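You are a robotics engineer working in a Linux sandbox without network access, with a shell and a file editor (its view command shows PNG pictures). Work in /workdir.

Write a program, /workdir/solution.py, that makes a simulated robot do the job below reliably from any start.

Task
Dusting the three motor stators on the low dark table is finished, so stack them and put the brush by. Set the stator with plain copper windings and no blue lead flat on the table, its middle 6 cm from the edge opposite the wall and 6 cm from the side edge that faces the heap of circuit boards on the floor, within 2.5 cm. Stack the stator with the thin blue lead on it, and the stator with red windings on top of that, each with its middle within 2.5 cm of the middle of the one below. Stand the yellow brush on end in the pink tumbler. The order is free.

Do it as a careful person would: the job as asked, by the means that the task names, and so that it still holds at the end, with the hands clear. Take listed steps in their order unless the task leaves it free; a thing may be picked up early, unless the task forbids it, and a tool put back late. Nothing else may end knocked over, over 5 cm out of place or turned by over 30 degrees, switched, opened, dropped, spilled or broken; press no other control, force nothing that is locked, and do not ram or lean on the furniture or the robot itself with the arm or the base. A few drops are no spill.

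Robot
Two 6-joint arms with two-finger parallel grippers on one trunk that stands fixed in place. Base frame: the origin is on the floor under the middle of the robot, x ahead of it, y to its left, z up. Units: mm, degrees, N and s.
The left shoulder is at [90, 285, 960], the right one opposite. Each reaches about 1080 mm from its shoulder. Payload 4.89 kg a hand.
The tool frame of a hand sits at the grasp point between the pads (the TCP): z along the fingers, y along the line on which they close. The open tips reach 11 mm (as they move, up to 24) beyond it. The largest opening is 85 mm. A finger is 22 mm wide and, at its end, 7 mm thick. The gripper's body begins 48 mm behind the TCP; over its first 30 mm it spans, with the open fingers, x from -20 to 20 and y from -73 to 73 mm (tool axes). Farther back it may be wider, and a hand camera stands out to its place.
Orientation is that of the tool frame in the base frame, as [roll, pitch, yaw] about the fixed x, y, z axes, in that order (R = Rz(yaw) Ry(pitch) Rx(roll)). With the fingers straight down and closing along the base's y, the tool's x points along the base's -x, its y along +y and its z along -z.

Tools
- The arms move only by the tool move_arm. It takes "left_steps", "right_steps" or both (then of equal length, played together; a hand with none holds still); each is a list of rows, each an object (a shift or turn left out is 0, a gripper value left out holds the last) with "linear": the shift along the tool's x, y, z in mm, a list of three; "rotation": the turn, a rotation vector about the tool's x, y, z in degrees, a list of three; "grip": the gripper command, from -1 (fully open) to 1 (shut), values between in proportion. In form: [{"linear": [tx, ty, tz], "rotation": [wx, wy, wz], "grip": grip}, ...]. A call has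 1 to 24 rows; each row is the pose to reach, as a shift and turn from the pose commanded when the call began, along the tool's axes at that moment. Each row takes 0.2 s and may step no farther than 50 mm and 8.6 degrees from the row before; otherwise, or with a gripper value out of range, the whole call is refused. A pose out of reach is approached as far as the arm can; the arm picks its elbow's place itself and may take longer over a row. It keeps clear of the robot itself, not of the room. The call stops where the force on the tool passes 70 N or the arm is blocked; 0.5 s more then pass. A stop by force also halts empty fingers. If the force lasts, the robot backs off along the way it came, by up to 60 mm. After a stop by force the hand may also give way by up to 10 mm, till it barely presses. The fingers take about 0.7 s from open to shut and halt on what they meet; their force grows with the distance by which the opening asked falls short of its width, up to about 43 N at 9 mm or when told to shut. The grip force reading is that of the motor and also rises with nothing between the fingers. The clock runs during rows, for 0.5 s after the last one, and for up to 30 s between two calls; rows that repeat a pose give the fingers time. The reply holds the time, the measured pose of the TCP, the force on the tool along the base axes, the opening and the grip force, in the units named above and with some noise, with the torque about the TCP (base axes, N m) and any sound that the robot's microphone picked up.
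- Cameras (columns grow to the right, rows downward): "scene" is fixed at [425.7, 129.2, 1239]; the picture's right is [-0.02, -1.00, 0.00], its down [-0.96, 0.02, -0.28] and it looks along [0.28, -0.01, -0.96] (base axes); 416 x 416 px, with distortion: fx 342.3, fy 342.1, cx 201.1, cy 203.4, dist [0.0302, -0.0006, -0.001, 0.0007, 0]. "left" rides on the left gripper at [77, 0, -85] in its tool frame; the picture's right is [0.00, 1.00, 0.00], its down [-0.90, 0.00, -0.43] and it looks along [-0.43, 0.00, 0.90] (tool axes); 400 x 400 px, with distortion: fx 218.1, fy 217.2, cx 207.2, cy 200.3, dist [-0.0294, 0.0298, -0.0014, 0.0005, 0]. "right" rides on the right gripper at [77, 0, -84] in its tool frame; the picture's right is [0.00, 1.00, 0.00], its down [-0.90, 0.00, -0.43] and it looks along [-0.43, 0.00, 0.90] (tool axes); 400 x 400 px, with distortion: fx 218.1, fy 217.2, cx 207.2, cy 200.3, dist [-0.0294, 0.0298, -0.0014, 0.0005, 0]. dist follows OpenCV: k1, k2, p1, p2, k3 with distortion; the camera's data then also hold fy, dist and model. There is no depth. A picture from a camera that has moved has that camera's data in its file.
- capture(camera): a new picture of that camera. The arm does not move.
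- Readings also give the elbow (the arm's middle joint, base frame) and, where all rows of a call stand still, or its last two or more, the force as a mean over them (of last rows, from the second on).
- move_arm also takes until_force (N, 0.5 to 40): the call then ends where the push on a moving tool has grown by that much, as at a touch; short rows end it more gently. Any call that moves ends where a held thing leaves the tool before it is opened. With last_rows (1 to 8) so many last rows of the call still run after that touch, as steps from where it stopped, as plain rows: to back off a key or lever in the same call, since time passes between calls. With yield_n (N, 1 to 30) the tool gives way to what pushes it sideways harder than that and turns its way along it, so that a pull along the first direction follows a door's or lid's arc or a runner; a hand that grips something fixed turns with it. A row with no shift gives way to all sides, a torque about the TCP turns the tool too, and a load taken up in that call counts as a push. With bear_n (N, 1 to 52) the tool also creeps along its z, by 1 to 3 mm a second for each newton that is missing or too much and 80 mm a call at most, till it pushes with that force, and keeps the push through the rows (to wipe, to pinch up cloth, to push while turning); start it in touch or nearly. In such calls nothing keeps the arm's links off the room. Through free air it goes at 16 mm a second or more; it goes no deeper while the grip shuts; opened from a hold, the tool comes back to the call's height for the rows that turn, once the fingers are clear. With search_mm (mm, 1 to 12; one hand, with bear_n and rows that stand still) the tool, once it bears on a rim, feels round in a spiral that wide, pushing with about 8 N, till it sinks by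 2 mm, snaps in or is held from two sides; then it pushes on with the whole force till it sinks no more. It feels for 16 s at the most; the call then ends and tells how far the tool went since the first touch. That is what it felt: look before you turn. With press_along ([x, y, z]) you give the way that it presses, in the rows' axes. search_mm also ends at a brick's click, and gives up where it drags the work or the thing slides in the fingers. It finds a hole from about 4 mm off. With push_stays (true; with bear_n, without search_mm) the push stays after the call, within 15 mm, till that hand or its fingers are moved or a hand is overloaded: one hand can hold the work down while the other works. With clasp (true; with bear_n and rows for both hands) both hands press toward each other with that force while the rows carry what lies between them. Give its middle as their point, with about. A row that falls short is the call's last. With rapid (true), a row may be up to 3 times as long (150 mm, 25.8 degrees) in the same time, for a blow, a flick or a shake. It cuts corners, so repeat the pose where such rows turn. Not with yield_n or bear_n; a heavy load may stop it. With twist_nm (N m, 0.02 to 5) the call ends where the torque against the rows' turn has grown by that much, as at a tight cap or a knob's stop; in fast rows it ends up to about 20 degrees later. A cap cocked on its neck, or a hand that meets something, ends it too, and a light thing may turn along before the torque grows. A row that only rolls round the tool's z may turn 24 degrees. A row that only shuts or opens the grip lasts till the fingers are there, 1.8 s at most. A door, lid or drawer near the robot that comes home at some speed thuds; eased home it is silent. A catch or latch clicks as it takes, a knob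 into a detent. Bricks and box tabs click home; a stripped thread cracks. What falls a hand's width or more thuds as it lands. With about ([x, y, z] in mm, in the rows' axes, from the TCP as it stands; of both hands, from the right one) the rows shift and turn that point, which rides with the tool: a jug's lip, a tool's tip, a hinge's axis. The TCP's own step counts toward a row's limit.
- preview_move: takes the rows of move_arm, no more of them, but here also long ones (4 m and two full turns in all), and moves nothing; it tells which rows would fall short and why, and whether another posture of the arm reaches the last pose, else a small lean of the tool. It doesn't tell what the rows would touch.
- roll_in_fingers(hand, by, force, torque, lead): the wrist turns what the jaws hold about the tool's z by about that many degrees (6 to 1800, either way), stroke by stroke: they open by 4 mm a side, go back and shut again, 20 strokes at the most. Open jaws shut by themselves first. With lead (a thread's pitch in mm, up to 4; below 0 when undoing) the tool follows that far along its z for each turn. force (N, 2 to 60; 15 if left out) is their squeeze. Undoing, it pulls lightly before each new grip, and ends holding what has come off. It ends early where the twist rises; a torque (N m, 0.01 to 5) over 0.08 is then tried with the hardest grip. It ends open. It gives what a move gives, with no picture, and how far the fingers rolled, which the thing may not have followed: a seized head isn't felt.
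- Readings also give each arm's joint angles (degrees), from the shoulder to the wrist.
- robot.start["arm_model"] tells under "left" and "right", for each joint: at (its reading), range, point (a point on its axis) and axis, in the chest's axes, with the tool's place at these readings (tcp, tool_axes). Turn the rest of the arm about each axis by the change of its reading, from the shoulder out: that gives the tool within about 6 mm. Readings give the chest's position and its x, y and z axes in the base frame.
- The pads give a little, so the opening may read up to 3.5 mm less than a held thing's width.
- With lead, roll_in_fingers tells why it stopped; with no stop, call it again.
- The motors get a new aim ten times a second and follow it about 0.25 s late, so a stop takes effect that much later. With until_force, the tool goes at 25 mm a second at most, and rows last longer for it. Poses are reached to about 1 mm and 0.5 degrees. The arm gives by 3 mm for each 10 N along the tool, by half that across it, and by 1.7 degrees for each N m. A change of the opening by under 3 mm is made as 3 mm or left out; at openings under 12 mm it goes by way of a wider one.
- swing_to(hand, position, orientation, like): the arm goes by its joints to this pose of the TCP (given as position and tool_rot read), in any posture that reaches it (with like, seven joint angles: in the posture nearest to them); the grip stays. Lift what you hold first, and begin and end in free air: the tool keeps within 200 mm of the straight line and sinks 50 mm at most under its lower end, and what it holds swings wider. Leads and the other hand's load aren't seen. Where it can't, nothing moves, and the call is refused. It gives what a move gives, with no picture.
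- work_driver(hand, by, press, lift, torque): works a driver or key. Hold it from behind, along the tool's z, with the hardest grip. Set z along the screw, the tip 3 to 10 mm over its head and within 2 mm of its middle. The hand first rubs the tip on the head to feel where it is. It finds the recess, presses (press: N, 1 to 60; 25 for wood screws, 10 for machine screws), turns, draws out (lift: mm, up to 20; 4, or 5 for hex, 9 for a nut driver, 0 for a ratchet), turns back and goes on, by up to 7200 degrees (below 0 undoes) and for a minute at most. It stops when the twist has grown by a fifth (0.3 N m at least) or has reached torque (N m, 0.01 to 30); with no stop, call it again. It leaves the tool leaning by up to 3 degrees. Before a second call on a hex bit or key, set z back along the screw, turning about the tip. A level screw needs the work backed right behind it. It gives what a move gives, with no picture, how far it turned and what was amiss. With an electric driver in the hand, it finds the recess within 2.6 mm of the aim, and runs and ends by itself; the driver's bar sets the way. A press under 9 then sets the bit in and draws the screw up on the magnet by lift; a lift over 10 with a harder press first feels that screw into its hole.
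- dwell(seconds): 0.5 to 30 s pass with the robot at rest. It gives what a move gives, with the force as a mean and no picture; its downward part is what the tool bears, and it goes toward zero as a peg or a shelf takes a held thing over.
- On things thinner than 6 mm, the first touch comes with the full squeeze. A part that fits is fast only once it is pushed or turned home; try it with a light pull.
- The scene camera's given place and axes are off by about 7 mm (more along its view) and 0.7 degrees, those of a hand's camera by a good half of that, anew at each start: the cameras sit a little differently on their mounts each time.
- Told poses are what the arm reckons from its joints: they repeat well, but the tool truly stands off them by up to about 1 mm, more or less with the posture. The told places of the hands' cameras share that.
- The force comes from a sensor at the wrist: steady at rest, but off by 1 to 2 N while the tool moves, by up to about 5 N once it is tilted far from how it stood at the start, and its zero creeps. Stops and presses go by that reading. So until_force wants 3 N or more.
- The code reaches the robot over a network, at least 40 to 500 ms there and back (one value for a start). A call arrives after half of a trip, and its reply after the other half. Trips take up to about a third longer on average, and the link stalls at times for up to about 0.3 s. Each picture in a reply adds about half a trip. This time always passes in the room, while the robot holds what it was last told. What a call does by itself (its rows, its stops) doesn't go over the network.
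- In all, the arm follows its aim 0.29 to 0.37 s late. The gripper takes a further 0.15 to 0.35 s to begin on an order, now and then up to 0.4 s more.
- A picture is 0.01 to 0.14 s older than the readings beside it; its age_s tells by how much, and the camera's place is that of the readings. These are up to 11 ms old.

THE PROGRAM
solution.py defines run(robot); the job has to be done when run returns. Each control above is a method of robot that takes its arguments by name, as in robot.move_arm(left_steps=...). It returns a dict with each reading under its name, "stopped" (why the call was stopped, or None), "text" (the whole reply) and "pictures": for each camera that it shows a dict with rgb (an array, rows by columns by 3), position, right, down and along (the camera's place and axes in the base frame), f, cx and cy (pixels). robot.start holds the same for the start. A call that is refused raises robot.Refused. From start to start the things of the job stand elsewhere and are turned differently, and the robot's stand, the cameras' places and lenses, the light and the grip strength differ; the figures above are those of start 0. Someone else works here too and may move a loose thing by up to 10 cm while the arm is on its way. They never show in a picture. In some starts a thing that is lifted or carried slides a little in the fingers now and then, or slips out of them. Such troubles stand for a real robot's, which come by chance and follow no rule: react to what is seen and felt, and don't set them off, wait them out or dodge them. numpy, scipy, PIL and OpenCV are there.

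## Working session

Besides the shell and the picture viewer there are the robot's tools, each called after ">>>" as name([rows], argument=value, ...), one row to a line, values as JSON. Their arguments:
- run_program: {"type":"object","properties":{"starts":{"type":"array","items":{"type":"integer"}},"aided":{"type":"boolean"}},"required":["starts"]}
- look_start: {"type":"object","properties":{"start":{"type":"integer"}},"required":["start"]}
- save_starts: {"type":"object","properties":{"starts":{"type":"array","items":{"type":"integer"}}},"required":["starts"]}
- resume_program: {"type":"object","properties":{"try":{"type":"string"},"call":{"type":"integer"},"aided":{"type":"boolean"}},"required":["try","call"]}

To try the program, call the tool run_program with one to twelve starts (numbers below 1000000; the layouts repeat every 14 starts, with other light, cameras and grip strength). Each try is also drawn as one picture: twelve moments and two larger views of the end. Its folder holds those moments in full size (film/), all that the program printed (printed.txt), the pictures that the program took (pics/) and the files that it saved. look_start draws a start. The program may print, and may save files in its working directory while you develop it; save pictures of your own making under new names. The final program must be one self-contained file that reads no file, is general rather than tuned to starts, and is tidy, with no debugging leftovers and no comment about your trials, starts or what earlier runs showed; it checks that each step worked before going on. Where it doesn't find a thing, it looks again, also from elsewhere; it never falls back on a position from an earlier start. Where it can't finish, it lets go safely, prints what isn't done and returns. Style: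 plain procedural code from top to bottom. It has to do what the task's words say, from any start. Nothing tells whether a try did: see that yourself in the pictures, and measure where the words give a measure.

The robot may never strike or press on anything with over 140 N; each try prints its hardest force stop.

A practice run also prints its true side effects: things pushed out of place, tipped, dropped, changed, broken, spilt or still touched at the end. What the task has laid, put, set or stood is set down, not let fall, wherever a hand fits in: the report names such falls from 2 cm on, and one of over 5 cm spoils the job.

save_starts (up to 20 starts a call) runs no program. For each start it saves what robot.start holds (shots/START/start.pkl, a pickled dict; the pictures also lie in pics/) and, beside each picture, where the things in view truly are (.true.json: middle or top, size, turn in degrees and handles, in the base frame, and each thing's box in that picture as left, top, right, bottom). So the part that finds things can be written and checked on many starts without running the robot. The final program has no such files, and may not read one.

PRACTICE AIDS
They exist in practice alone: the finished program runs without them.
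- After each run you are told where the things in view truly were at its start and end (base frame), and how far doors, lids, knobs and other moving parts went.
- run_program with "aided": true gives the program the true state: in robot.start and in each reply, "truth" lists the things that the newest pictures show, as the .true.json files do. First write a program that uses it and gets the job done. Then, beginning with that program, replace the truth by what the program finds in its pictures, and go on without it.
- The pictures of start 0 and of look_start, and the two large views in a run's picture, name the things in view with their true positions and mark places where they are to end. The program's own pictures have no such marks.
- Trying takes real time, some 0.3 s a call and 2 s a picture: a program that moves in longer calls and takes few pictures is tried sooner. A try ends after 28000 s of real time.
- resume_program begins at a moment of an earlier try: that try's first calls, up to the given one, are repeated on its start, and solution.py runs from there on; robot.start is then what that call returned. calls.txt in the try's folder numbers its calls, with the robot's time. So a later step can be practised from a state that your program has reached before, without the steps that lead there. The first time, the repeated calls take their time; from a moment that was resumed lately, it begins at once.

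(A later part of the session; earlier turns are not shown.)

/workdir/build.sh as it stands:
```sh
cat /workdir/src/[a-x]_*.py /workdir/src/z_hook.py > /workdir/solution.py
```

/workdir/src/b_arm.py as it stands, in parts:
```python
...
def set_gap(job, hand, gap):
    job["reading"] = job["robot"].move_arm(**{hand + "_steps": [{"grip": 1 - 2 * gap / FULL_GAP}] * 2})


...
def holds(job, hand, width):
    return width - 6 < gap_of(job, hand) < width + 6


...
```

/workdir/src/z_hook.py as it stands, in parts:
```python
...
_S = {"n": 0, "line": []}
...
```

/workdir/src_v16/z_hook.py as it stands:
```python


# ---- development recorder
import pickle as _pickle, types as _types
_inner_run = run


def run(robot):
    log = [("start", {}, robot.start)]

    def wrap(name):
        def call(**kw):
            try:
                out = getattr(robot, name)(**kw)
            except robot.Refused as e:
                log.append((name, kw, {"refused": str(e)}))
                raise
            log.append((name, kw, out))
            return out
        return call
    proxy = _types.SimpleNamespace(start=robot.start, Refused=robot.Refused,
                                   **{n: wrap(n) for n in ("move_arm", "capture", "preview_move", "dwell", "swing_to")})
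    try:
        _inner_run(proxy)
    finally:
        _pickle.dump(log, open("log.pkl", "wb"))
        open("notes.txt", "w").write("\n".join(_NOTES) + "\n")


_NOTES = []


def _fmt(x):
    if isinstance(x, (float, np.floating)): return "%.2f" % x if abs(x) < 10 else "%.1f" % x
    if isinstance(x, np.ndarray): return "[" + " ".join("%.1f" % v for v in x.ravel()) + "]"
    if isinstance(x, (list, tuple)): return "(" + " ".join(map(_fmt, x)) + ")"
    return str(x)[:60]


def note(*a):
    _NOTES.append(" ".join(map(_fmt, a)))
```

>>> run_program(starts=[211,0,111,115,9,5], aided=true)

```text
start 211: the program ran to its end; ended at 333 s after 171 calls; force stops 0; side effects: none; picture: runs/029_start211/film.png
truly, at the start (base frame, mm): copper stator middle [632.0, 16.0, 326.0], turned 124.0 degrees; low table middle [732.0, 140.0, 150.0], turned -90.0 degrees; stator with a blue lead middle [737.0, 1.0, 324.0], turned -98.0 degrees; red stator middle [725.0, 221.0, 319.0], turned -128.0 degrees; yellow brush middle [544.0, 133.0, 305.0], turned 12.0 degrees; pink tumbler middle [868.0, -30.0, 349.0], turned -10.0 degrees; small red screwdriver middle [724.0, 308.0, 306.0], turned 8.0 degrees; plastic lever middle [668.0, 288.0, 303.0], turned 7.0 degrees; yellow screwdriver middle [788.0, 228.0, 309.0], turned -45.0 degrees; brown screwdriver middle [716.0, 161.0, 313.0], turned -32.0 degrees; remote control middle [814.0, 240.0, 311.0], turned -49.0 degrees; small dark blue capacitor middle [648.0, 177.0, 305.0], turned -20.0 degrees; pale blue box capacitor middle [633.0, 181.0, 302.0], turned -38.0 degrees; white capacitor middle [608.0, 182.0, 303.0], turned -82.0 degrees; small dark blue capacitor middle [625.0, 173.0, 303.0],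 turned -15.0 degrees; ceramic resistor middle [657.0, 168.0, 302.0], turned 2.0 degrees
truly, at the end (base frame, mm): copper stator middle [632.0, 16.0, 326.0], turned 124.0 degrees; low table middle [732.0, 140.0, 150.0], turned -90.0 degrees; stator with a blue lead middle [737.0, 1.0, 324.0], turned -98.0 degrees; red stator middle [725.0, 221.0, 319.0], turned -128.0 degrees; yellow brush middle [883.0, -21.0, 381.0], turned -146.0 degrees; pink tumbler middle [868.0, -30.0, 349.0], turned -10.0 degrees; plastic lever middle [668.0, 288.0, 303.0], turned 7.0 degrees; small red screwdriver middle [724.0, 308.0, 306.0], turned 8.0 degrees
r held [32.  7. 60.] shift [ 71. -47.   0.]: 60 61 60 60 60 61 60 61 60 59 / 60 fit [32.  7. 59.] / 60 60 61 60 60 61 60 60 60 60 -> [-192.   -9.    5.]
r held [32.  7. 60.] shift [ 82. -29.   0.]: 61 59 60 60 60 60 61 61 60 60 / 59 fit [37.  6. 58.] / 59 59 60 61 61 61 61 60 60 61 -> [-192.   -5.    5.]
r held [32.  7. 60.] shift [ 83. -27.   0.]: 60 59 61 59 60 61 60 60 60 59 / 60 58 -> [ 149. -164.   81.]
Not done: the copper stator is not in its place in the stack
Not done: the blue stator is not in its place in the stack
Not done: the red stator is not in its place in the stack
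Not done: the job was broken off (KeyError('end'))

start 0: the program ran to its end; ended at 303 s after 157 calls; force stops 0; side effects: none; picture: runs/029_start0/film.png
truly, at the start (base frame, mm): copper stator middle [639.0, 125.0, 326.0], turned -107.0 degrees; low table middle [732.0, 190.0, 150.0], turned -90.0 degrees; stator with a blue lead middle [723.0, 21.0, 324.0], turned -156.0 degrees; red stator middle [725.0, 271.0, 319.0], turned -128.0 degrees; yellow brush middle [544.0, 183.0, 305.0], turned 12.0 degrees; pink tumbler middle [838.0, 34.0, 349.0], turned 87.0 degrees; small red screwdriver middle [724.0, 358.0, 306.0], turned 8.0 degrees; plastic lever middle [668.0, 338.0, 303.0], turned 7.0 degrees; yellow screwdriver middle [788.0, 278.0, 309.0], turned -45.0 degrees; brown screwdriver middle [716.0, 211.0, 313.0], turned -32.0 degrees; remote control middle [814.0, 290.0, 311.0], turned -49.0 degrees; adapter cord middle [928.0, -16.0, 391.0]; small dark blue capacitor middle [648.0, 227.0, 305.0], turned -20.0 degrees; pale blue box capacitor middle [633.0, 231.0, 302.0], turned -38.0 degrees; white capacitor middle [608.0, 232.0, 303.0], turned -82.0 degrees; ceramic resistor middle [657.0, 218.0, 302.0], turned 2.0 degrees
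truly, at the end (base frame, mm): copper stator middle [639.0, 125.0, 326.0], turned -107.0 degrees; low table middle [732.0, 190.0, 150.0], turned -90.0 degrees; stator with a blue lead middle [723.0, 21.0, 324.0], turned -156.0 degrees; red stator middle [725.0, 271.0, 319.0], turned -128.0 degrees; yellow brush middle [855.0, 27.0, 382.0], turned 163.0 degrees; pink tumbler middle [838.0, 34.0, 349.0], turned 87.0 degrees; plastic lever middle [668.0, 338.0, 303.0], turned 7.0 degrees; small red screwdriver middle [724.0, 358.0, 306.0], turned 8.0 degrees; brown screwdriver middle [716.0, 211.0, 313.0], turned -32.0 degrees; white capacitor middle [608.0, 232.0, 303.0], turned -82.0 degrees; yellow screwdriver middle [788.0, 278.0, 309.0], turned -45.0 degrees; pale blue box capacitor middle [633.0, 231.0, 302.0], turned -38.0 degrees
l held [32.  7. 55.] shift [0. 0. 0.]: 55 55 55 55 55 55 54 55 55 55 / 55 fit [33.  7. 54.] / 54 55 55 54 54 54 54 54 54 55 -> [-190.  -10.    5.]
l held [32.  7. 55.] shift [0. 0. 0.]: 53 54 53 54 53 53 54 54 54 53 / 53 fit [38.  6. 52.] / 53 54 53 54 54 54 54 54 53 53 -> [-192.  -10.    5.]
l held [32.  7. 55.] shift [0. 0. 0.]: 55 56 55 56 56 56 55 55 56 55 / 55 55 -> [ 125. -164.   82.]
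Not done: the copper stator is not in its place in the stack
Not done: the blue stator is not in its place in the stack
Not done: the red stator is not in its place in the stack
Not done: the job was broken off (KeyError('end'))

start 111: the program ran to its end; ended at 293 s after 160 calls; force stops 0; side effects: none; picture: runs/029_start111/film.png
truly, at the start (base frame, mm): copper stator middle [639.0, 75.0, 326.0], turned -107.0 degrees; low table middle [732.0, 140.0, 150.0], turned -90.0 degrees; stator with a blue lead middle [644.0, -27.0, 324.0], turned -149.0 degrees; red stator middle [725.0, 221.0, 319.0], turned -128.0 degrees; yellow brush middle [544.0, 133.0, 305.0], turned 12.0 degrees; pink tumbler middle [870.0, -20.0, 349.0], turned -90.0 degrees; plastic lever middle [668.0, 288.0, 303.0], turned 7.0 degrees; small red screwdriver middle [724.0, 308.0, 306.0], turned 8.0 degrees; brown screwdriver middle [716.0, 161.0, 313.0], turned -32.0 degrees; white capacitor middle [608.0, 182.0, 303.0], turned -82.0 degrees; pale blue box capacitor middle [633.0, 181.0, 302.0], turned -38.0 degrees; yellow screwdriver middle [788.0, 228.0, 309.0], turned -45.0 degrees; ceramic resistor middle [657.0, 168.0, 302.0], turned 2.0 degrees; adapter cord middle [928.0, -66.0, 391.0]
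truly, at the end (base frame, mm): copper stator middle [639.0, 75.0, 326.0], turned -107.0 degrees; low table middle [732.0, 140.0, 150.0], turned -90.0 degrees; stator with a blue lead middle [644.0, -27.0, 324.0], turned -149.0 degrees; red stator middle [725.0, 221.0, 319.0], turned -128.0 degrees; yellow brush middle [885.0, -29.0, 381.0], turned 146.0 degrees; pink tumbler middle [870.0, -20.0, 349.0], turned -90.0 degrees; plastic lever middle [668.0, 288.0, 303.0], turned 7.0 degrees; small red screwdriver middle [724.0, 308.0, 306.0], turned 8.0 degrees
l held [32.  7. 50.] shift [0. 0. 0.]: 49 50 49 50 49 50 50 50 50 50 / 50 fit [32.  7. 49.] / 49 49 50 50 50 49 50 49 49 49 -> [-188.   -7.    5.]
l held [32.  7. 50.] shift [32. -9.  0.]: 50 49 50 49 49 50 50 50 51 50 / 51 fit [34.  6. 49.] / 50 50 51 50 50 51 51 51 50 50 -> [-189.   -5.    5.]
l held [32.  7. 50.] shift [32. -9.  0.]: 50 50 49 49 50 50 51 50 50 50 / 49 50 -> [ 153. -170.   81.]
Not done: the copper stator is not in its place in the stack
Not done: the blue stator is not in its place in the stack
Not done: the red stator is not in its place in the stack
Not done: the job was broken off (KeyError('end'))

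start 115: the program ran to its end; ended at 390 s after 165 calls; force stops 0; side effects: none; picture: runs/029_start115/film.png
truly, at the start (base frame, mm): copper stator middle [619.0, -70.0, 326.0], turned 93.0 degrees; low table middle [732.0, 90.0, 150.0], turned -90.0 degrees; stator with a blue lead middle [760.0, -66.0, 324.0], turned -2.0 degrees; red stator middle [725.0, 171.0, 319.0], turned -128.0 degrees; yellow brush middle [544.0, 83.0, 305.0], turned 12.0 degrees; pink tumbler middle [870.0, -70.0, 349.0], turned -90.0 degrees; small red screwdriver middle [724.0, 258.0, 306.0], turned 8.0 degrees; plastic lever middle [668.0, 238.0, 303.0], turned 7.0 degrees; yellow screwdriver middle [788.0, 178.0, 309.0], turned -45.0 degrees; brown screwdriver middle [716.0, 111.0, 313.0], turned -32.0 degrees; remote control middle [814.0, 190.0, 311.0], turned -49.0 degrees; small dark blue capacitor middle [648.0, 127.0, 305.0], turned -20.0 degrees; pale blue box capacitor middle [633.0, 131.0, 302.0], turned -38.0 degrees; white capacitor middle [608.0, 132.0, 303.0], turned -82.0 degrees; small dark blue capacitor middle [625.0, 123.0, 303.0], turned -15.0 degrees; ceramic resistor middle [657.0, 118.0, 302.0], turned 2.0 degrees
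truly, at the end (base frame, mm): copper stator middle [619.0, -70.0, 326.0], turned 93.0 degrees; low table middle [732.0, 90.0, 150.0], turned -90.0 degrees; stator with a blue lead middle [760.0, -66.0, 324.0], turned -2.0 degrees; red stator middle [725.0, 171.0, 319.0], turned -128.0 degrees; yellow brush middle [888.0, -76.0, 382.0], turned 171.0 degrees; pink tumbler middle [870.0, -70.0, 349.0], turned -90.0 degrees
r held [32.  7. 55.] shift [ 71. -46.   0.]: 55 55 55 54 55 55 54 54 53 54 / 54 fit [31.  7. 54.] / 53 53 54 55 55 54 53 52 52 52 -> [-196.  -10.    5.]
r held [32.  7. 55.] shift [ 97. -25.   0.]: 55 44 44 44 44 44 43 43 42 43 / 43 fit [35.  7. 44.] / 44 44 44 45 45 45 45 46 46 47 -> [-209.  -14.    4.]
r held [32.  7. 55.] shift [103. -33.   0.]: 53 53 54 54 53 54 54 53 53 53 / 53 53 -> [ 157. -167.   82.]
Not done: the copper stator is not in its place in the stack
Not done: the blue stator is not in its place in the stack
Not done: the red stator is not in its place in the stack
Not done: the job was broken off (KeyError('end'))

start 9: the program ran to its end; ended at 318 s after 157 calls; force stops 0; side effects: none; picture: runs/029_start9/film.png
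truly, at the start (base frame, mm): copper stator middle [538.0, 19.0, 326.0], turned -78.0 degrees; low table middle [682.0, 190.0, 150.0], turned -90.0 degrees; stator with a blue lead middle [687.0, 51.0, 324.0], turned -98.0 degrees; red stator middle [675.0, 271.0, 319.0], turned -128.0 degrees; yellow brush middle [494.0, 183.0, 305.0], turned 12.0 degrees; pink tumbler middle [820.0, 30.0, 349.0], turned -90.0 degrees; adapter cord middle [878.0, -16.0, 391.0]; brown screwdriver middle [666.0, 211.0, 313.0], turned -32.0 degrees; plastic lever middle [618.0, 338.0, 303.0], turned 7.0 degrees; white capacitor middle [558.0, 232.0, 303.0], turned -82.0 degrees; pale blue box capacitor middle [583.0, 231.0, 302.0], turned -38.0 degrees; small red screwdriver middle [674.0, 358.0, 306.0], turned 8.0 degrees; ceramic resistor middle [607.0, 218.0, 302.0], turned 2.0 degrees; yellow screwdriver middle [738.0, 278.0, 309.0], turned -45.0 degrees; beige plastic scrap middle [628.0, 206.0, 304.0], turned -70.0 degrees; remote control middle [764.0, 290.0, 311.0], turned -49.0 degrees
truly, at the end (base frame, mm): copper stator middle [538.0, 19.0, 326.0], turned -78.0 degrees; low table middle [682.0, 190.0, 150.0], turned -90.0 degrees; stator with a blue lead middle [687.0, 51.0, 324.0], turned -98.0 degrees; red stator middle [675.0, 271.0, 319.0], turned -128.0 degrees; yellow brush middle [838.0, 25.0, 382.0], turned 163.0 degrees; pink tumbler middle [819.0, 30.0, 349.0], turned -90.0 degrees; plastic lever middle [618.0, 338.0, 303.0], turned 7.0 degrees; small red screwdriver middle [674.0, 358.0, 306.0], turned 8.0 degrees; brown screwdriver middle [666.0, 211.0, 313.0], turned -32.0 degrees; yellow screwdriver middle [738.0, 278.0, 309.0], turned -45.0 degrees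; white capacitor middle [558.0, 232.0, 303.0], turned -82.0 degrees; pale blue box capacitor middle [583.0, 231.0, 302.0], turned -38.0 degrees; ceramic resistor middle [607.0, 218.0, 302.0], turned 2.0 degrees
l held [32.  7. 60.] shift [ 71. -47.   0.]: 61 62 61 60 61 62 62 62 63 62 / 62 fit [32.  7. 60.] / 62 62 63 62 61 61 61 61 62 61 -> [-189.   -7.    5.]
l held [32.  7. 60.] shift [ 82. -29.   0.]: 61 61 60 59 60 60 60 60 61 61 / 61 fit [32.  7. 59.] / 62 61 61 61 60 60 61 61 60 61 -> [-189.   -6.    5.]
l held [32.  7. 60.] shift [ 70. -47.   0.]: 60 59 60 60 59 59 59 61 61 60 / 61 60 -> [ 154. -166.   82.]
Not done: the copper stator is not in its place in the stack
Not done: the blue stator is not in its place in the stack
Not done: the red stator is not in its place in the stack
Not done: the job was broken off (KeyError('end'))

start 5: the program ran to its end; ended at 369 s after 157 calls; force stops 0; side effects: none; picture: runs/029_start5/film.png
truly, at the start (base frame, mm): copper stator middle [567.0, -17.0, 326.0], turned 151.0 degrees; low table middle [682.0, 140.0, 150.0], turned -90.0 degrees; stator with a blue lead middle [687.0, 1.0, 324.0], turned -98.0 degrees; red stator middle [675.0, 221.0, 319.0], turned -128.0 degrees; yellow brush middle [494.0, 133.0, 305.0], turned 12.0 degrees; pink tumbler middle [820.0, -20.0, 349.0], turned -90.0 degrees; plastic lever middle [618.0, 288.0, 303.0], turned 7.0 degrees; brown screwdriver middle [666.0, 161.0, 313.0], turned -32.0 degrees; small red screwdriver middle [674.0, 308.0, 306.0], turned 8.0 degrees; yellow screwdriver middle [738.0, 228.0, 309.0], turned -45.0 degrees; small dark blue capacitor middle [598.0, 177.0, 305.0], turned -20.0 degrees; white capacitor middle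 [558.0, 182.0, 303.0], turned -82.0 degrees; pale blue box capacitor middle [583.0, 181.0, 302.0], turned -38.0 degrees; small dark blue capacitor middle [575.0, 173.0, 303.0], turned -15.0 degrees; small black capacitor middle [577.0, 165.0, 303.0], turned 7.0 degrees; ceramic resistor middle [607.0, 168.0, 302.0], turned 2.0 degrees
truly, at the end (base frame, mm): copper stator middle [567.0, -17.0, 326.0], turned 151.0 degrees; low table middle [682.0, 140.0, 150.0], turned -90.0 degrees; stator with a blue lead middle [687.0, 1.0, 324.0], turned -98.0 degrees; red stator middle [675.0, 221.0, 319.0], turned -128.0 degrees; yellow brush middle [837.0, -27.0, 382.0], turned 160.0 degrees; pink tumbler middle [819.0, -20.0, 349.0], turned -90.0 degrees; plastic lever middle [618.0, 288.0, 303.0], turned 7.0 degrees; small red screwdriver middle [674.0, 308.0, 306.0], turned 8.0 degrees; yellow screwdriver middle [738.0, 228.0, 309.0], turned -45.0 degrees; brown screwdriver middle [666.0, 161.0, 313.0], turned -32.0 degrees
l held [32.  7. 55.] shift [ 83. -28.   0.]: 54 55 54 55 54 55 54 55 55 55 / 55 fit [30.  7. 55.] / 54 55 55 55 55 54 54 55 54 55 -> [-187.   -9.    5.]
l held [32.  7. 55.] shift [ 83. -29.   0.]: 55 55 56 55 55 55 55 55 56 55 / 55 fit [30.  7. 55.] / 56 55 55 56 56 55 55 56 56 55 -> [-188.  -11.    5.]
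l held [32.  7. 55.] shift [ 83. -29.   0.]: 56 55 56 56 55 55 56 56 56 56 / 56 56 -> [ 157. -167.   82.]
Not done: the copper stator is not in its place in the stack
Not done: the blue stator is not in its place in the stack
Not done: the red stator is not in its place in the stack
Not done: the job was broken off (KeyError('end'))
```

```bash
cd /workdir && cat > src/hook_drop.txt <<'E'

_carry2 = carry
def carry(job, hand, width, poses, raised_by=0.0):
    ok = _carry2(job, hand, width, poses, raised_by)
    _S["k"] = _S.get("k", -1) + 1
    c = job["table"]["centre"]; t = job["robot"].start["truth"]
    key = [round(x["centre"][0] + x["centre"][1]) for x in t if x["name"] == "copper stator"][0]
    if ok and _S["k"] == @K@[key]:
        set_gap(job, hand, 30); _S["line"].append("DROP%d" % _S["k"]); set_gap(job, hand, 0)
        return holds(job, hand, width)
    return ok
E
(cat src/hook_plain.txt; sed 's/@N@/1/' src/hook_cyc2.txt; sed 's/@K@/{648:2, 638:3, 549:4, 650:6, 550:9, 764:3, 597:5, 557:1}/' src/hook_drop.txt) > src/z_hook.py; sh build.sh; python3 -c "import solution"
```

```text
(no output)
```

>>> run_program(starts=[1,2,3,4,5,0,6,9], aided=true)

```text
start 1: the program ran to its end; ended at 290 s after 131 calls; force stops 0; side effects: none; picture: runs/030_start1/film.png
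truly, at the start (base frame, mm): copper stator middle [632.0, 16.0, 326.0], turned 124.0 degrees; low table middle [732.0, 140.0, 150.0], turned -90.0 degrees; stator with a blue lead middle [737.0, 1.0, 324.0], turned -98.0 degrees; red stator middle [725.0, 221.0, 319.0], turned -128.0 degrees; yellow brush middle [544.0, 133.0, 305.0], turned 12.0 degrees; pink tumbler middle [868.0, -30.0, 349.0], turned -10.0 degrees; plastic lever middle [668.0, 288.0, 303.0], turned 7.0 degrees; small red screwdriver middle [724.0, 308.0, 306.0], turned 8.0 degrees; brown screwdriver middle [716.0, 161.0, 313.0], turned -32.0 degrees; yellow screwdriver middle [788.0, 228.0, 309.0], turned -45.0 degrees; white capacitor middle [608.0, 182.0, 303.0], turned -82.0 degrees; small dark blue capacitor middle [648.0, 177.0, 305.0], turned -20.0 degrees; pale blue box capacitor middle [633.0, 181.0, 302.0], turned -38.0 degrees; small dark blue capacitor middle [625.0, 173.0, 303.0], turned -15.0 degrees; small black capacitor middle [627.0, 165.0, 303.0], turned 7.0 degrees; ceramic resistor middle [657.0, 168.0, 302.0], turned 2.0 degrees
truly, at the end (base frame, mm): copper stator middle [632.0, 16.0, 326.0], turned 124.0 degrees; low table middle [732.0, 140.0, 150.0], turned -90.0 degrees; stator with a blue lead middle [737.0, 1.0, 324.0], turned -98.0 degrees; red stator middle [725.0, 221.0, 319.0], turned -128.0 degrees; yellow brush middle [707.0, 65.0, 306.0], turned 82.0 degrees; pink tumbler middle [868.0, -30.0, 349.0], turned -10.0 degrees; plastic lever middle [668.0, 288.0, 303.0], turned 7.0 degrees; small red screwdriver middle [724.0, 308.0, 306.0], turned 8.0 degrees
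l held [32.  7. 50.] shift [ 83. -29.   0.]: 49 49 49 DROP2 -> [-103.  -43.    5.]
l held [32. 28. 55.] shift [-3. 15.  0.]: 55 55 55 55 55 55 25!stopped in row 5 (left hand): the held thing left the tool; ! -> [-23. -76.   6.]
 -> [-23. -76.   6.]
 -> [-23. -76.   6.]
 -> [-23. -76.   6.]
 -> [-23. -76.   6.]
Not done: the copper stator is not in its place in the stack
Not done: the blue stator is not in its place in the stack
Not done: the red stator is not in its place in the stack
Not done: the brush does not stand in the tumbler
Not done: the job was broken off (KeyError('end'))

start 2: the program ran to its end; ended at 202 s after 94 calls; force stops 0; side effects: none; picture: runs/030_start2/film.png
truly, at the start (base frame, mm): copper stator middle [645.0, -7.0, 326.0], turned -56.0 degrees; low table middle [732.0, 140.0, 150.0], turned -90.0 degrees; stator with a blue lead middle [737.0, 1.0, 324.0], turned -98.0 degrees; red stator middle [725.0, 221.0, 319.0], turned -128.0 degrees; yellow brush middle [544.0, 133.0, 305.0], turned 12.0 degrees; pink tumbler middle [870.0, -20.0, 349.0], turned -90.0 degrees; brown screwdriver middle [716.0, 161.0, 313.0], turned -32.0 degrees; plastic lever middle [668.0, 288.0, 303.0], turned 7.0 degrees; small dark blue capacitor middle [648.0, 177.0, 305.0], turned -20.0 degrees; pale blue box capacitor middle [633.0, 181.0, 302.0], turned -38.0 degrees; white capacitor middle [608.0, 182.0, 303.0], turned -82.0 degrees; small dark blue capacitor middle [625.0, 173.0, 303.0], turned -15.0 degrees; small red screwdriver middle [724.0, 308.0, 306.0], turned 8.0 degrees; yellow screwdriver middle [788.0, 228.0, 309.0], turned -45.0 degrees; ceramic resistor middle [657.0, 168.0, 302.0], turned 2.0 degrees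; beige plastic scrap middle [678.0, 156.0, 304.0], turned -70.0 degrees
truly, at the end (base frame, mm): copper stator middle [645.0, -7.0, 326.0], turned -56.0 degrees; low table middle [732.0, 140.0, 150.0], turned -90.0 degrees; stator with a blue lead middle [737.0, 1.0, 324.0], turned -98.0 degrees; red stator middle [725.0, 221.0, 319.0], turned -128.0 degrees; yellow brush middle [888.0, -20.0, 382.0], turned 161.0 degrees; pink tumbler middle [869.0, -20.0, 349.0], turned -90.0 degrees; plastic lever middle [668.0, 288.0, 303.0], turned 7.0 degrees; small red screwdriver middle [724.0, 308.0, 306.0], turned 8.0 degrees
l held [32.  7. 50.] shift [ 71. -46.   0.]: 49 49 49 50 DROP3 -> [-125.  -57.    5.]
l held [32. 28. 55.] shift [15.  3.  0.]: 56 56 56 55 56 55 55 54 54 55 / 54 54 -> [ 158. -163.   82.]
Not done: the copper stator is not in its place in the stack
Not done: the blue stator is not in its place in the stack
Not done: the red stator is not in its place in the stack
Not done: the job was broken off (KeyError('end'))

start 3: the program ran to its end; ended at 229 s after 99 calls; force stops 0; side effects: none; picture: runs/030_start3/film.png
truly, at the start (base frame, mm): copper stator middle [619.0, -70.0, 326.0], turned 93.0 degrees; low table middle [732.0, 90.0, 150.0], turned -90.0 degrees; stator with a blue lead middle [760.0, -66.0, 324.0], turned -2.0 degrees; red stator middle [725.0, 171.0, 319.0], turned -128.0 degrees; yellow brush middle [544.0, 83.0, 305.0], turned 12.0 degrees; pink tumbler middle [870.0, -70.0, 349.0], turned -90.0 degrees; small red screwdriver middle [724.0, 258.0, 306.0], turned 8.0 degrees; adapter cord middle [928.0, -116.0, 391.0]; plastic lever middle [668.0, 238.0, 303.0], turned 7.0 degrees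; yellow screwdriver middle [788.0, 178.0, 309.0], turned -45.0 degrees; brown screwdriver middle [716.0, 111.0, 313.0], turned -32.0 degrees; remote control middle [814.0, 190.0, 311.0], turned -49.0 degrees; small dark blue capacitor middle [648.0, 127.0, 305.0], turned -20.0 degrees; pale blue box capacitor middle [633.0, 131.0, 302.0], turned -38.0 degrees
truly, at the end (base frame, mm): copper stator middle [619.0, -70.0, 326.0], turned 93.0 degrees; low table middle [732.0, 90.0, 150.0], turned -90.0 degrees; stator with a blue lead middle [760.0, -66.0, 324.0], turned -2.0 degrees; red stator middle [725.0, 171.0, 319.0], turned -128.0 degrees; yellow brush middle [886.0, -62.0, 382.0], turned -167.0 degrees; pink tumbler middle [869.0, -70.0, 349.0], turned -90.0 degrees
r held [32.  7. 55.] shift [ 71. -46.   0.]: 55 55 55 55 55 DROP4 -> [-133.  -45.    5.]
r held [32. 28. 55.] shift [15.  1.  0.]: 56 57 56 56 55 56 56 56 57 56 / 56 56 -> [ 154. -155.   82.]
Not done: the copper stator is not in its place in the stack
Not done: the blue stator is not in its place in the stack
Not done: the red stator is not in its place in the stack
Not done: the job was broken off (KeyError('end'))

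start 4: the program ran to its end; ended at 216 s after 96 calls; force stops 0; side effects: none; picture: runs/030_start4/film.png
truly, at the start (base frame, mm): copper stator middle [633.0, 17.0, 326.0], turned 105.0 degrees; low table middle [732.0, 140.0, 150.0], turned -90.0 degrees; stator with a blue lead middle [737.0, 1.0, 324.0], turned -98.0 degrees; red stator middle [725.0, 221.0, 319.0], turned -128.0 degrees; yellow brush middle [544.0, 133.0, 305.0], turned 12.0 degrees; pink tumbler middle [870.0, -20.0, 349.0], turned -90.0 degrees; brown screwdriver middle [716.0, 161.0, 313.0], turned -32.0 degrees; plastic lever middle [668.0, 288.0, 303.0], turned 7.0 degrees; white capacitor middle [608.0, 182.0, 303.0], turned -82.0 degrees; pale blue box capacitor middle [633.0, 181.0, 302.0], turned -38.0 degrees; small red screwdriver middle [724.0, 308.0, 306.0], turned 8.0 degrees; ceramic resistor middle [657.0, 168.0, 302.0], turned 2.0 degrees; yellow screwdriver middle [788.0, 228.0, 309.0], turned -45.0 degrees; beige plastic scrap middle [678.0, 156.0, 304.0], turned -70.0 degrees; remote control middle [814.0, 240.0, 311.0], turned -49.0 degrees; white plastic scrap middle [562.0, 41.0, 301.0], turned -80.0 degrees
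truly, at the end (base frame, mm): copper stator middle [615.0, 77.0, 326.0], turned 106.0 degrees; low table middle [732.0, 140.0, 150.0], turned -90.0 degrees; stator with a blue lead middle [737.0, 1.0, 324.0], turned -98.0 degrees; red stator middle [725.0, 221.0, 319.0], turned -128.0 degrees; yellow brush middle [887.0, -16.0, 381.0], turned -163.0 degrees; pink tumbler middle [870.0, -20.0, 349.0], turned -90.0 degrees; plastic lever middle [668.0, 288.0, 303.0], turned 7.0 degrees; small red screwdriver middle [724.0, 308.0, 306.0], turned 8.0 degrees
l held [32.  7. 50.] shift [ 71. -46.   0.]: 50 50 50 50 50 51 51 DROP6 -> [ -54. -124.    5.]
r held [32. 30. 45.] shift [24. 49. 96.]: 46 46 45 45 45 46 46 45 46 47 / 47 46 -> [ 155. -156.   81.]
Not done: the copper stator is not in its place in the stack
Not done: the blue stator is not in its place in the stack
Not done: the red stator is not in its place in the stack
Not done: the job was broken off (KeyError('end'))

start 5: the program ran to its end; ended at 287 s after 120 calls; force stops 0; side effects: none; picture: runs/030_start5/film.png
truly, at the start (base frame, mm): copper stator middle [567.0, -17.0, 326.0], turned 151.0 degrees; low table middle [682.0, 140.0, 150.0], turned -90.0 degrees; stator with a blue lead middle [687.0, 1.0, 324.0], turned -98.0 degrees; red stator middle [675.0, 221.0, 319.0], turned -128.0 degrees; yellow brush middle [494.0, 133.0, 305.0], turned 12.0 degrees; pink tumbler middle [820.0, -20.0, 349.0], turned -90.0 degrees; plastic lever middle [618.0, 288.0, 303.0], turned 7.0 degrees; brown screwdriver middle [666.0, 161.0, 313.0], turned -32.0 degrees; small red screwdriver middle [674.0, 308.0, 306.0], turned 8.0 degrees; yellow screwdriver middle [738.0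, 228.0, 309.0], turned -45.0 degrees; small dark blue capacitor middle [598.0, 177.0, 305.0], turned -20.0 degrees; white capacitor middle [558.0, 182.0, 303.0], turned -82.0 degrees; pale blue box capacitor middle [583.0, 181.0, 302.0], turned -38.0 degrees; small dark blue capacitor middle [575.0, 173.0, 303.0], turned -15.0 degrees; small black capacitor middle [577.0, 165.0, 303.0], turned 7.0 degrees; ceramic resistor middle [607.0, 168.0, 302.0], turned 2.0 degrees
truly, at the end (base frame, mm): copper stator middle [567.0, -17.0, 326.0], turned 151.0 degrees; low table middle [682.0, 140.0, 150.0], turned -90.0 degrees; stator with a blue lead middle [687.0, 1.0, 324.0], turned -98.0 degrees; red stator middle [675.0, 221.0, 319.0], turned -128.0 degrees; yellow brush middle [743.0, 87.0, 316.0], turned 166.0 degrees; pink tumbler middle [820.0, -20.0, 349.0], turned -90.0 degrees; plastic lever middle [618.0, 288.0, 303.0], turned 7.0 degrees; small red screwdriver middle [674.0, 308.0, 306.0], turned 8.0 degrees; yellow screwdriver middle [738.0, 228.0, 309.0], turned -45.0 degrees; brown screwdriver middle [666.0, 161.0, 313.0], turned -32.0 degrees
l held [32.  7. 55.] shift [ 83. -28.   0.]: 54 55 55 54 54 54 55 55 54 55 DROP9 -> [ 63. -53.  16.]
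 -> [ 63. -53.  16.]
 -> [ 63. -53.  16.]
 -> [ 63. -53.  16.]
 -> [ 63. -53.  16.]
 -> [ 63. -53.  16.]
Not done: the copper stator is not in its place in the stack
Not done: the blue stator is not in its place in the stack
Not done: the red stator is not in its place in the stack
Not done: the brush does not stand in the tumbler
Not done: the job was broken off (KeyError('end'))

start 0: the program ran to its end; ended at 141 s after 68 calls; force stops 0; side effects: brush table on the floor; brush table was dropped, not set down; picture: runs/030_start0/film.png
truly, at the start (base frame, mm): copper stator middle [639.0, 125.0, 326.0], turned -107.0 degrees; low table middle [732.0, 190.0, 150.0], turned -90.0 degrees; stator with a blue lead middle [723.0, 21.0, 324.0], turned -156.0 degrees; red stator middle [725.0, 271.0, 319.0], turned -128.0 degrees; yellow brush middle [544.0, 183.0, 305.0], turned 12.0 degrees; pink tumbler middle [838.0, 34.0, 349.0], turned 87.0 degrees; small red screwdriver middle [724.0, 358.0, 306.0], turned 8.0 degrees; plastic lever middle [668.0, 338.0, 303.0], turned 7.0 degrees; yellow screwdriver middle [788.0, 278.0, 309.0], turned -45.0 degrees; brown screwdriver middle [716.0, 211.0, 313.0], turned -32.0 degrees; remote control middle [814.0, 290.0, 311.0], turned -49.0 degrees; adapter cord middle [928.0, -16.0, 391.0]; small dark blue capacitor middle [648.0, 227.0, 305.0], turned -20.0 degrees; pale blue box capacitor middle [633.0, 231.0, 302.0], turned -38.0 degrees; white capacitor middle [608.0, 232.0, 303.0], turned -82.0 degrees; ceramic resistor middle [657.0, 218.0, 302.0], turned 2.0 degrees
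truly, at the end (base frame, mm): copper stator middle [639.0, 125.0, 326.0], turned -107.0 degrees; low table middle [732.0, 190.0, 150.0], turned -90.0 degrees; stator with a blue lead middle [723.0, 21.0, 324.0], turned -156.0 degrees; red stator middle [725.0, 271.0, 319.0], turned -128.0 degrees; yellow brush middle [480.0, 123.0, 5.0], turned -1.0 degrees; pink tumbler middle [838.0, 34.0, 349.0], turned 87.0 degrees; plastic lever middle [668.0, 338.0, 303.0], turned 7.0 degrees; small red screwdriver middle [724.0, 358.0, 306.0], turned 8.0 degrees; brown screwdriver middle [716.0, 211.0, 313.0], turned -32.0 degrees; white capacitor middle [608.0, 232.0, 303.0], turned -82.0 degrees; pale blue box capacitor middle [633.0, 231.0, 302.0], turned -38.0 degrees; yellow screwdriver middle [788.0, 278.0, 309.0], turned -45.0 degrees
l held [32.  7. 55.] shift [0. 0. 0.]: 54 54 54 55 DROP3 -> [-250.  -68. -295.]
Not done: the copper stator is not in its place in the stack
Not done: the blue stator is not in its place in the stack
Not done: the red stator is not in its place in the stack
Not done: the brush does not stand in the tumbler
Not done: the job was broken off (KeyError('end'))

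start 6: the program ran to its end; ended at 202 s after 99 calls; force stops 0; side effects: none; picture: runs/030_start6/film.png
truly, at the start (base frame, mm): copper stator middle [621.0, -24.0, 326.0], turned -171.0 degrees; low table middle [732.0, 140.0, 150.0], turned -90.0 degrees; stator with a blue lead middle [737.0, 1.0, 324.0], turned -98.0 degrees; red stator middle [725.0, 221.0, 319.0], turned -128.0 degrees; yellow brush middle [544.0, 133.0, 305.0], turned 12.0 degrees; pink tumbler middle [889.0, -20.0, 349.0], turned 69.0 degrees; small red screwdriver middle [724.0, 308.0, 306.0], turned 8.0 degrees; yellow screwdriver middle [788.0, 228.0, 309.0], turned -45.0 degrees; plastic lever middle [668.0, 288.0, 303.0], turned 7.0 degrees; remote control middle [814.0, 240.0, 311.0], turned -49.0 degrees; brown screwdriver middle [716.0, 161.0, 313.0], turned -32.0 degrees; adapter cord middle [928.0, -66.0, 391.0]; small dark blue capacitor middle [648.0, 177.0, 305.0], turned -20.0 degrees; small black capacitor middle [605.0, 197.0, 303.0], turned -80.0 degrees; pale blue box capacitor middle [633.0, 181.0, 302.0], turned -38.0 degrees; white plastic scrap middle [562.0, 41.0, 301.0], turned -80.0 degrees
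truly, at the end (base frame, mm): copper stator middle [621.0, -24.0, 326.0], turned -171.0 degrees; low table middle [732.0, 140.0, 150.0], turned -90.0 degrees; stator with a blue lead middle [737.0, 1.0, 324.0], turned -98.0 degrees; red stator middle [725.0, 221.0, 319.0], turned -128.0 degrees; yellow brush middle [906.0, -12.0, 382.0], turned -163.0 degrees; pink tumbler middle [889.0, -20.0, 349.0], turned 69.0 degrees; plastic lever middle [668.0, 288.0, 303.0], turned 7.0 degrees; small red screwdriver middle [724.0, 308.0, 306.0], turned 8.0 degrees
l held [32.  7. 45.] shift [ 71. -47.   0.]: 46 45 46 46 45 45 DROP5 -> [-150.  -64.    5.]
r held [32. 28. 55.] shift [47.  7.  0.]: 56 56 56 56 56 56 55 56 56 55 / 56 56 -> [ 173. -154.   82.]
Not done: the copper stator is not in its place in the stack
Not done: the blue stator is not in its place in the stack
Not done: the red stator is not in its place in the stack
Not done: the job was broken off (KeyError('end'))

start 9: the program ran to its end; ended at 197 s after 91 calls; force stops 0; side effects: none; picture: runs/030_start9/film.png
truly, at the start (base frame, mm): copper stator middle [538.0, 19.0, 326.0], turned -78.0 degrees; low table middle [682.0, 190.0, 150.0], turned -90.0 degrees; stator with a blue lead middle [687.0, 51.0, 324.0], turned -98.0 degrees; red stator middle [675.0, 271.0, 319.0], turned -128.0 degrees; yellow brush middle [494.0, 183.0, 305.0], turned 12.0 degrees; pink tumbler middle [820.0, 30.0, 349.0], turned -90.0 degrees; adapter cord middle [878.0, -16.0, 391.0]; brown screwdriver middle [666.0, 211.0, 313.0], turned -32.0 degrees; plastic lever middle [618.0, 338.0, 303.0], turned 7.0 degrees; white capacitor middle [558.0, 232.0, 303.0], turned -82.0 degrees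; pale blue box capacitor middle [583.0, 231.0, 302.0], turned -38.0 degrees; small red screwdriver middle [674.0, 358.0, 306.0], turned 8.0 degrees; ceramic resistor middle [607.0, 218.0, 302.0], turned 2.0 degrees; yellow screwdriver middle [738.0, 278.0, 309.0], turned -45.0 degrees; beige plastic scrap middle [628.0, 206.0, 304.0], turned -70.0 degrees; remote control middle [764.0, 290.0, 311.0], turned -49.0 degrees
truly, at the end (base frame, mm): copper stator middle [538.0, 19.0, 326.0], turned -78.0 degrees; low table middle [682.0, 190.0, 150.0], turned -90.0 degrees; stator with a blue lead middle [687.0, 51.0, 324.0], turned -98.0 degrees; red stator middle [675.0, 271.0, 319.0], turned -128.0 degrees; yellow brush middle [838.0, 24.0, 382.0], turned 162.0 degrees; pink tumbler middle [820.0, 30.0, 349.0], turned -90.0 degrees; plastic lever middle [618.0, 338.0, 303.0], turned 7.0 degrees; small red screwdriver middle [674.0, 358.0, 306.0], turned 8.0 degrees; brown screwdriver middle [666.0, 211.0, 313.0], turned -32.0 degrees; yellow screwdriver middle [738.0, 278.0, 309.0], turned -45.0 degrees; white capacitor middle [558.0, 232.0, 303.0], turned -82.0 degrees; pale blue box capacitor middle [583.0, 231.0, 302.0], turned -38.0 degrees; ceramic resistor middle [607.0, 218.0, 302.0], turned 2.0 degrees
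l held [32.  7. 60.] shift [ 71. -47.   0.]: 60 59 DROP1 -> [-183.  -65.    5.]
l held [32.  7. 55.] shift [73. 19.  0.]: 55 55 55 56 55 55 56 56 56 57 / 57 57 -> [ 154. -167.   82.]
Not done: the copper stator is not in its place in the stack
Not done: the blue stator is not in its place in the stack
Not done: the red stator is not in its place in the stack
Not done: the job was broken off (KeyError('end'))
```

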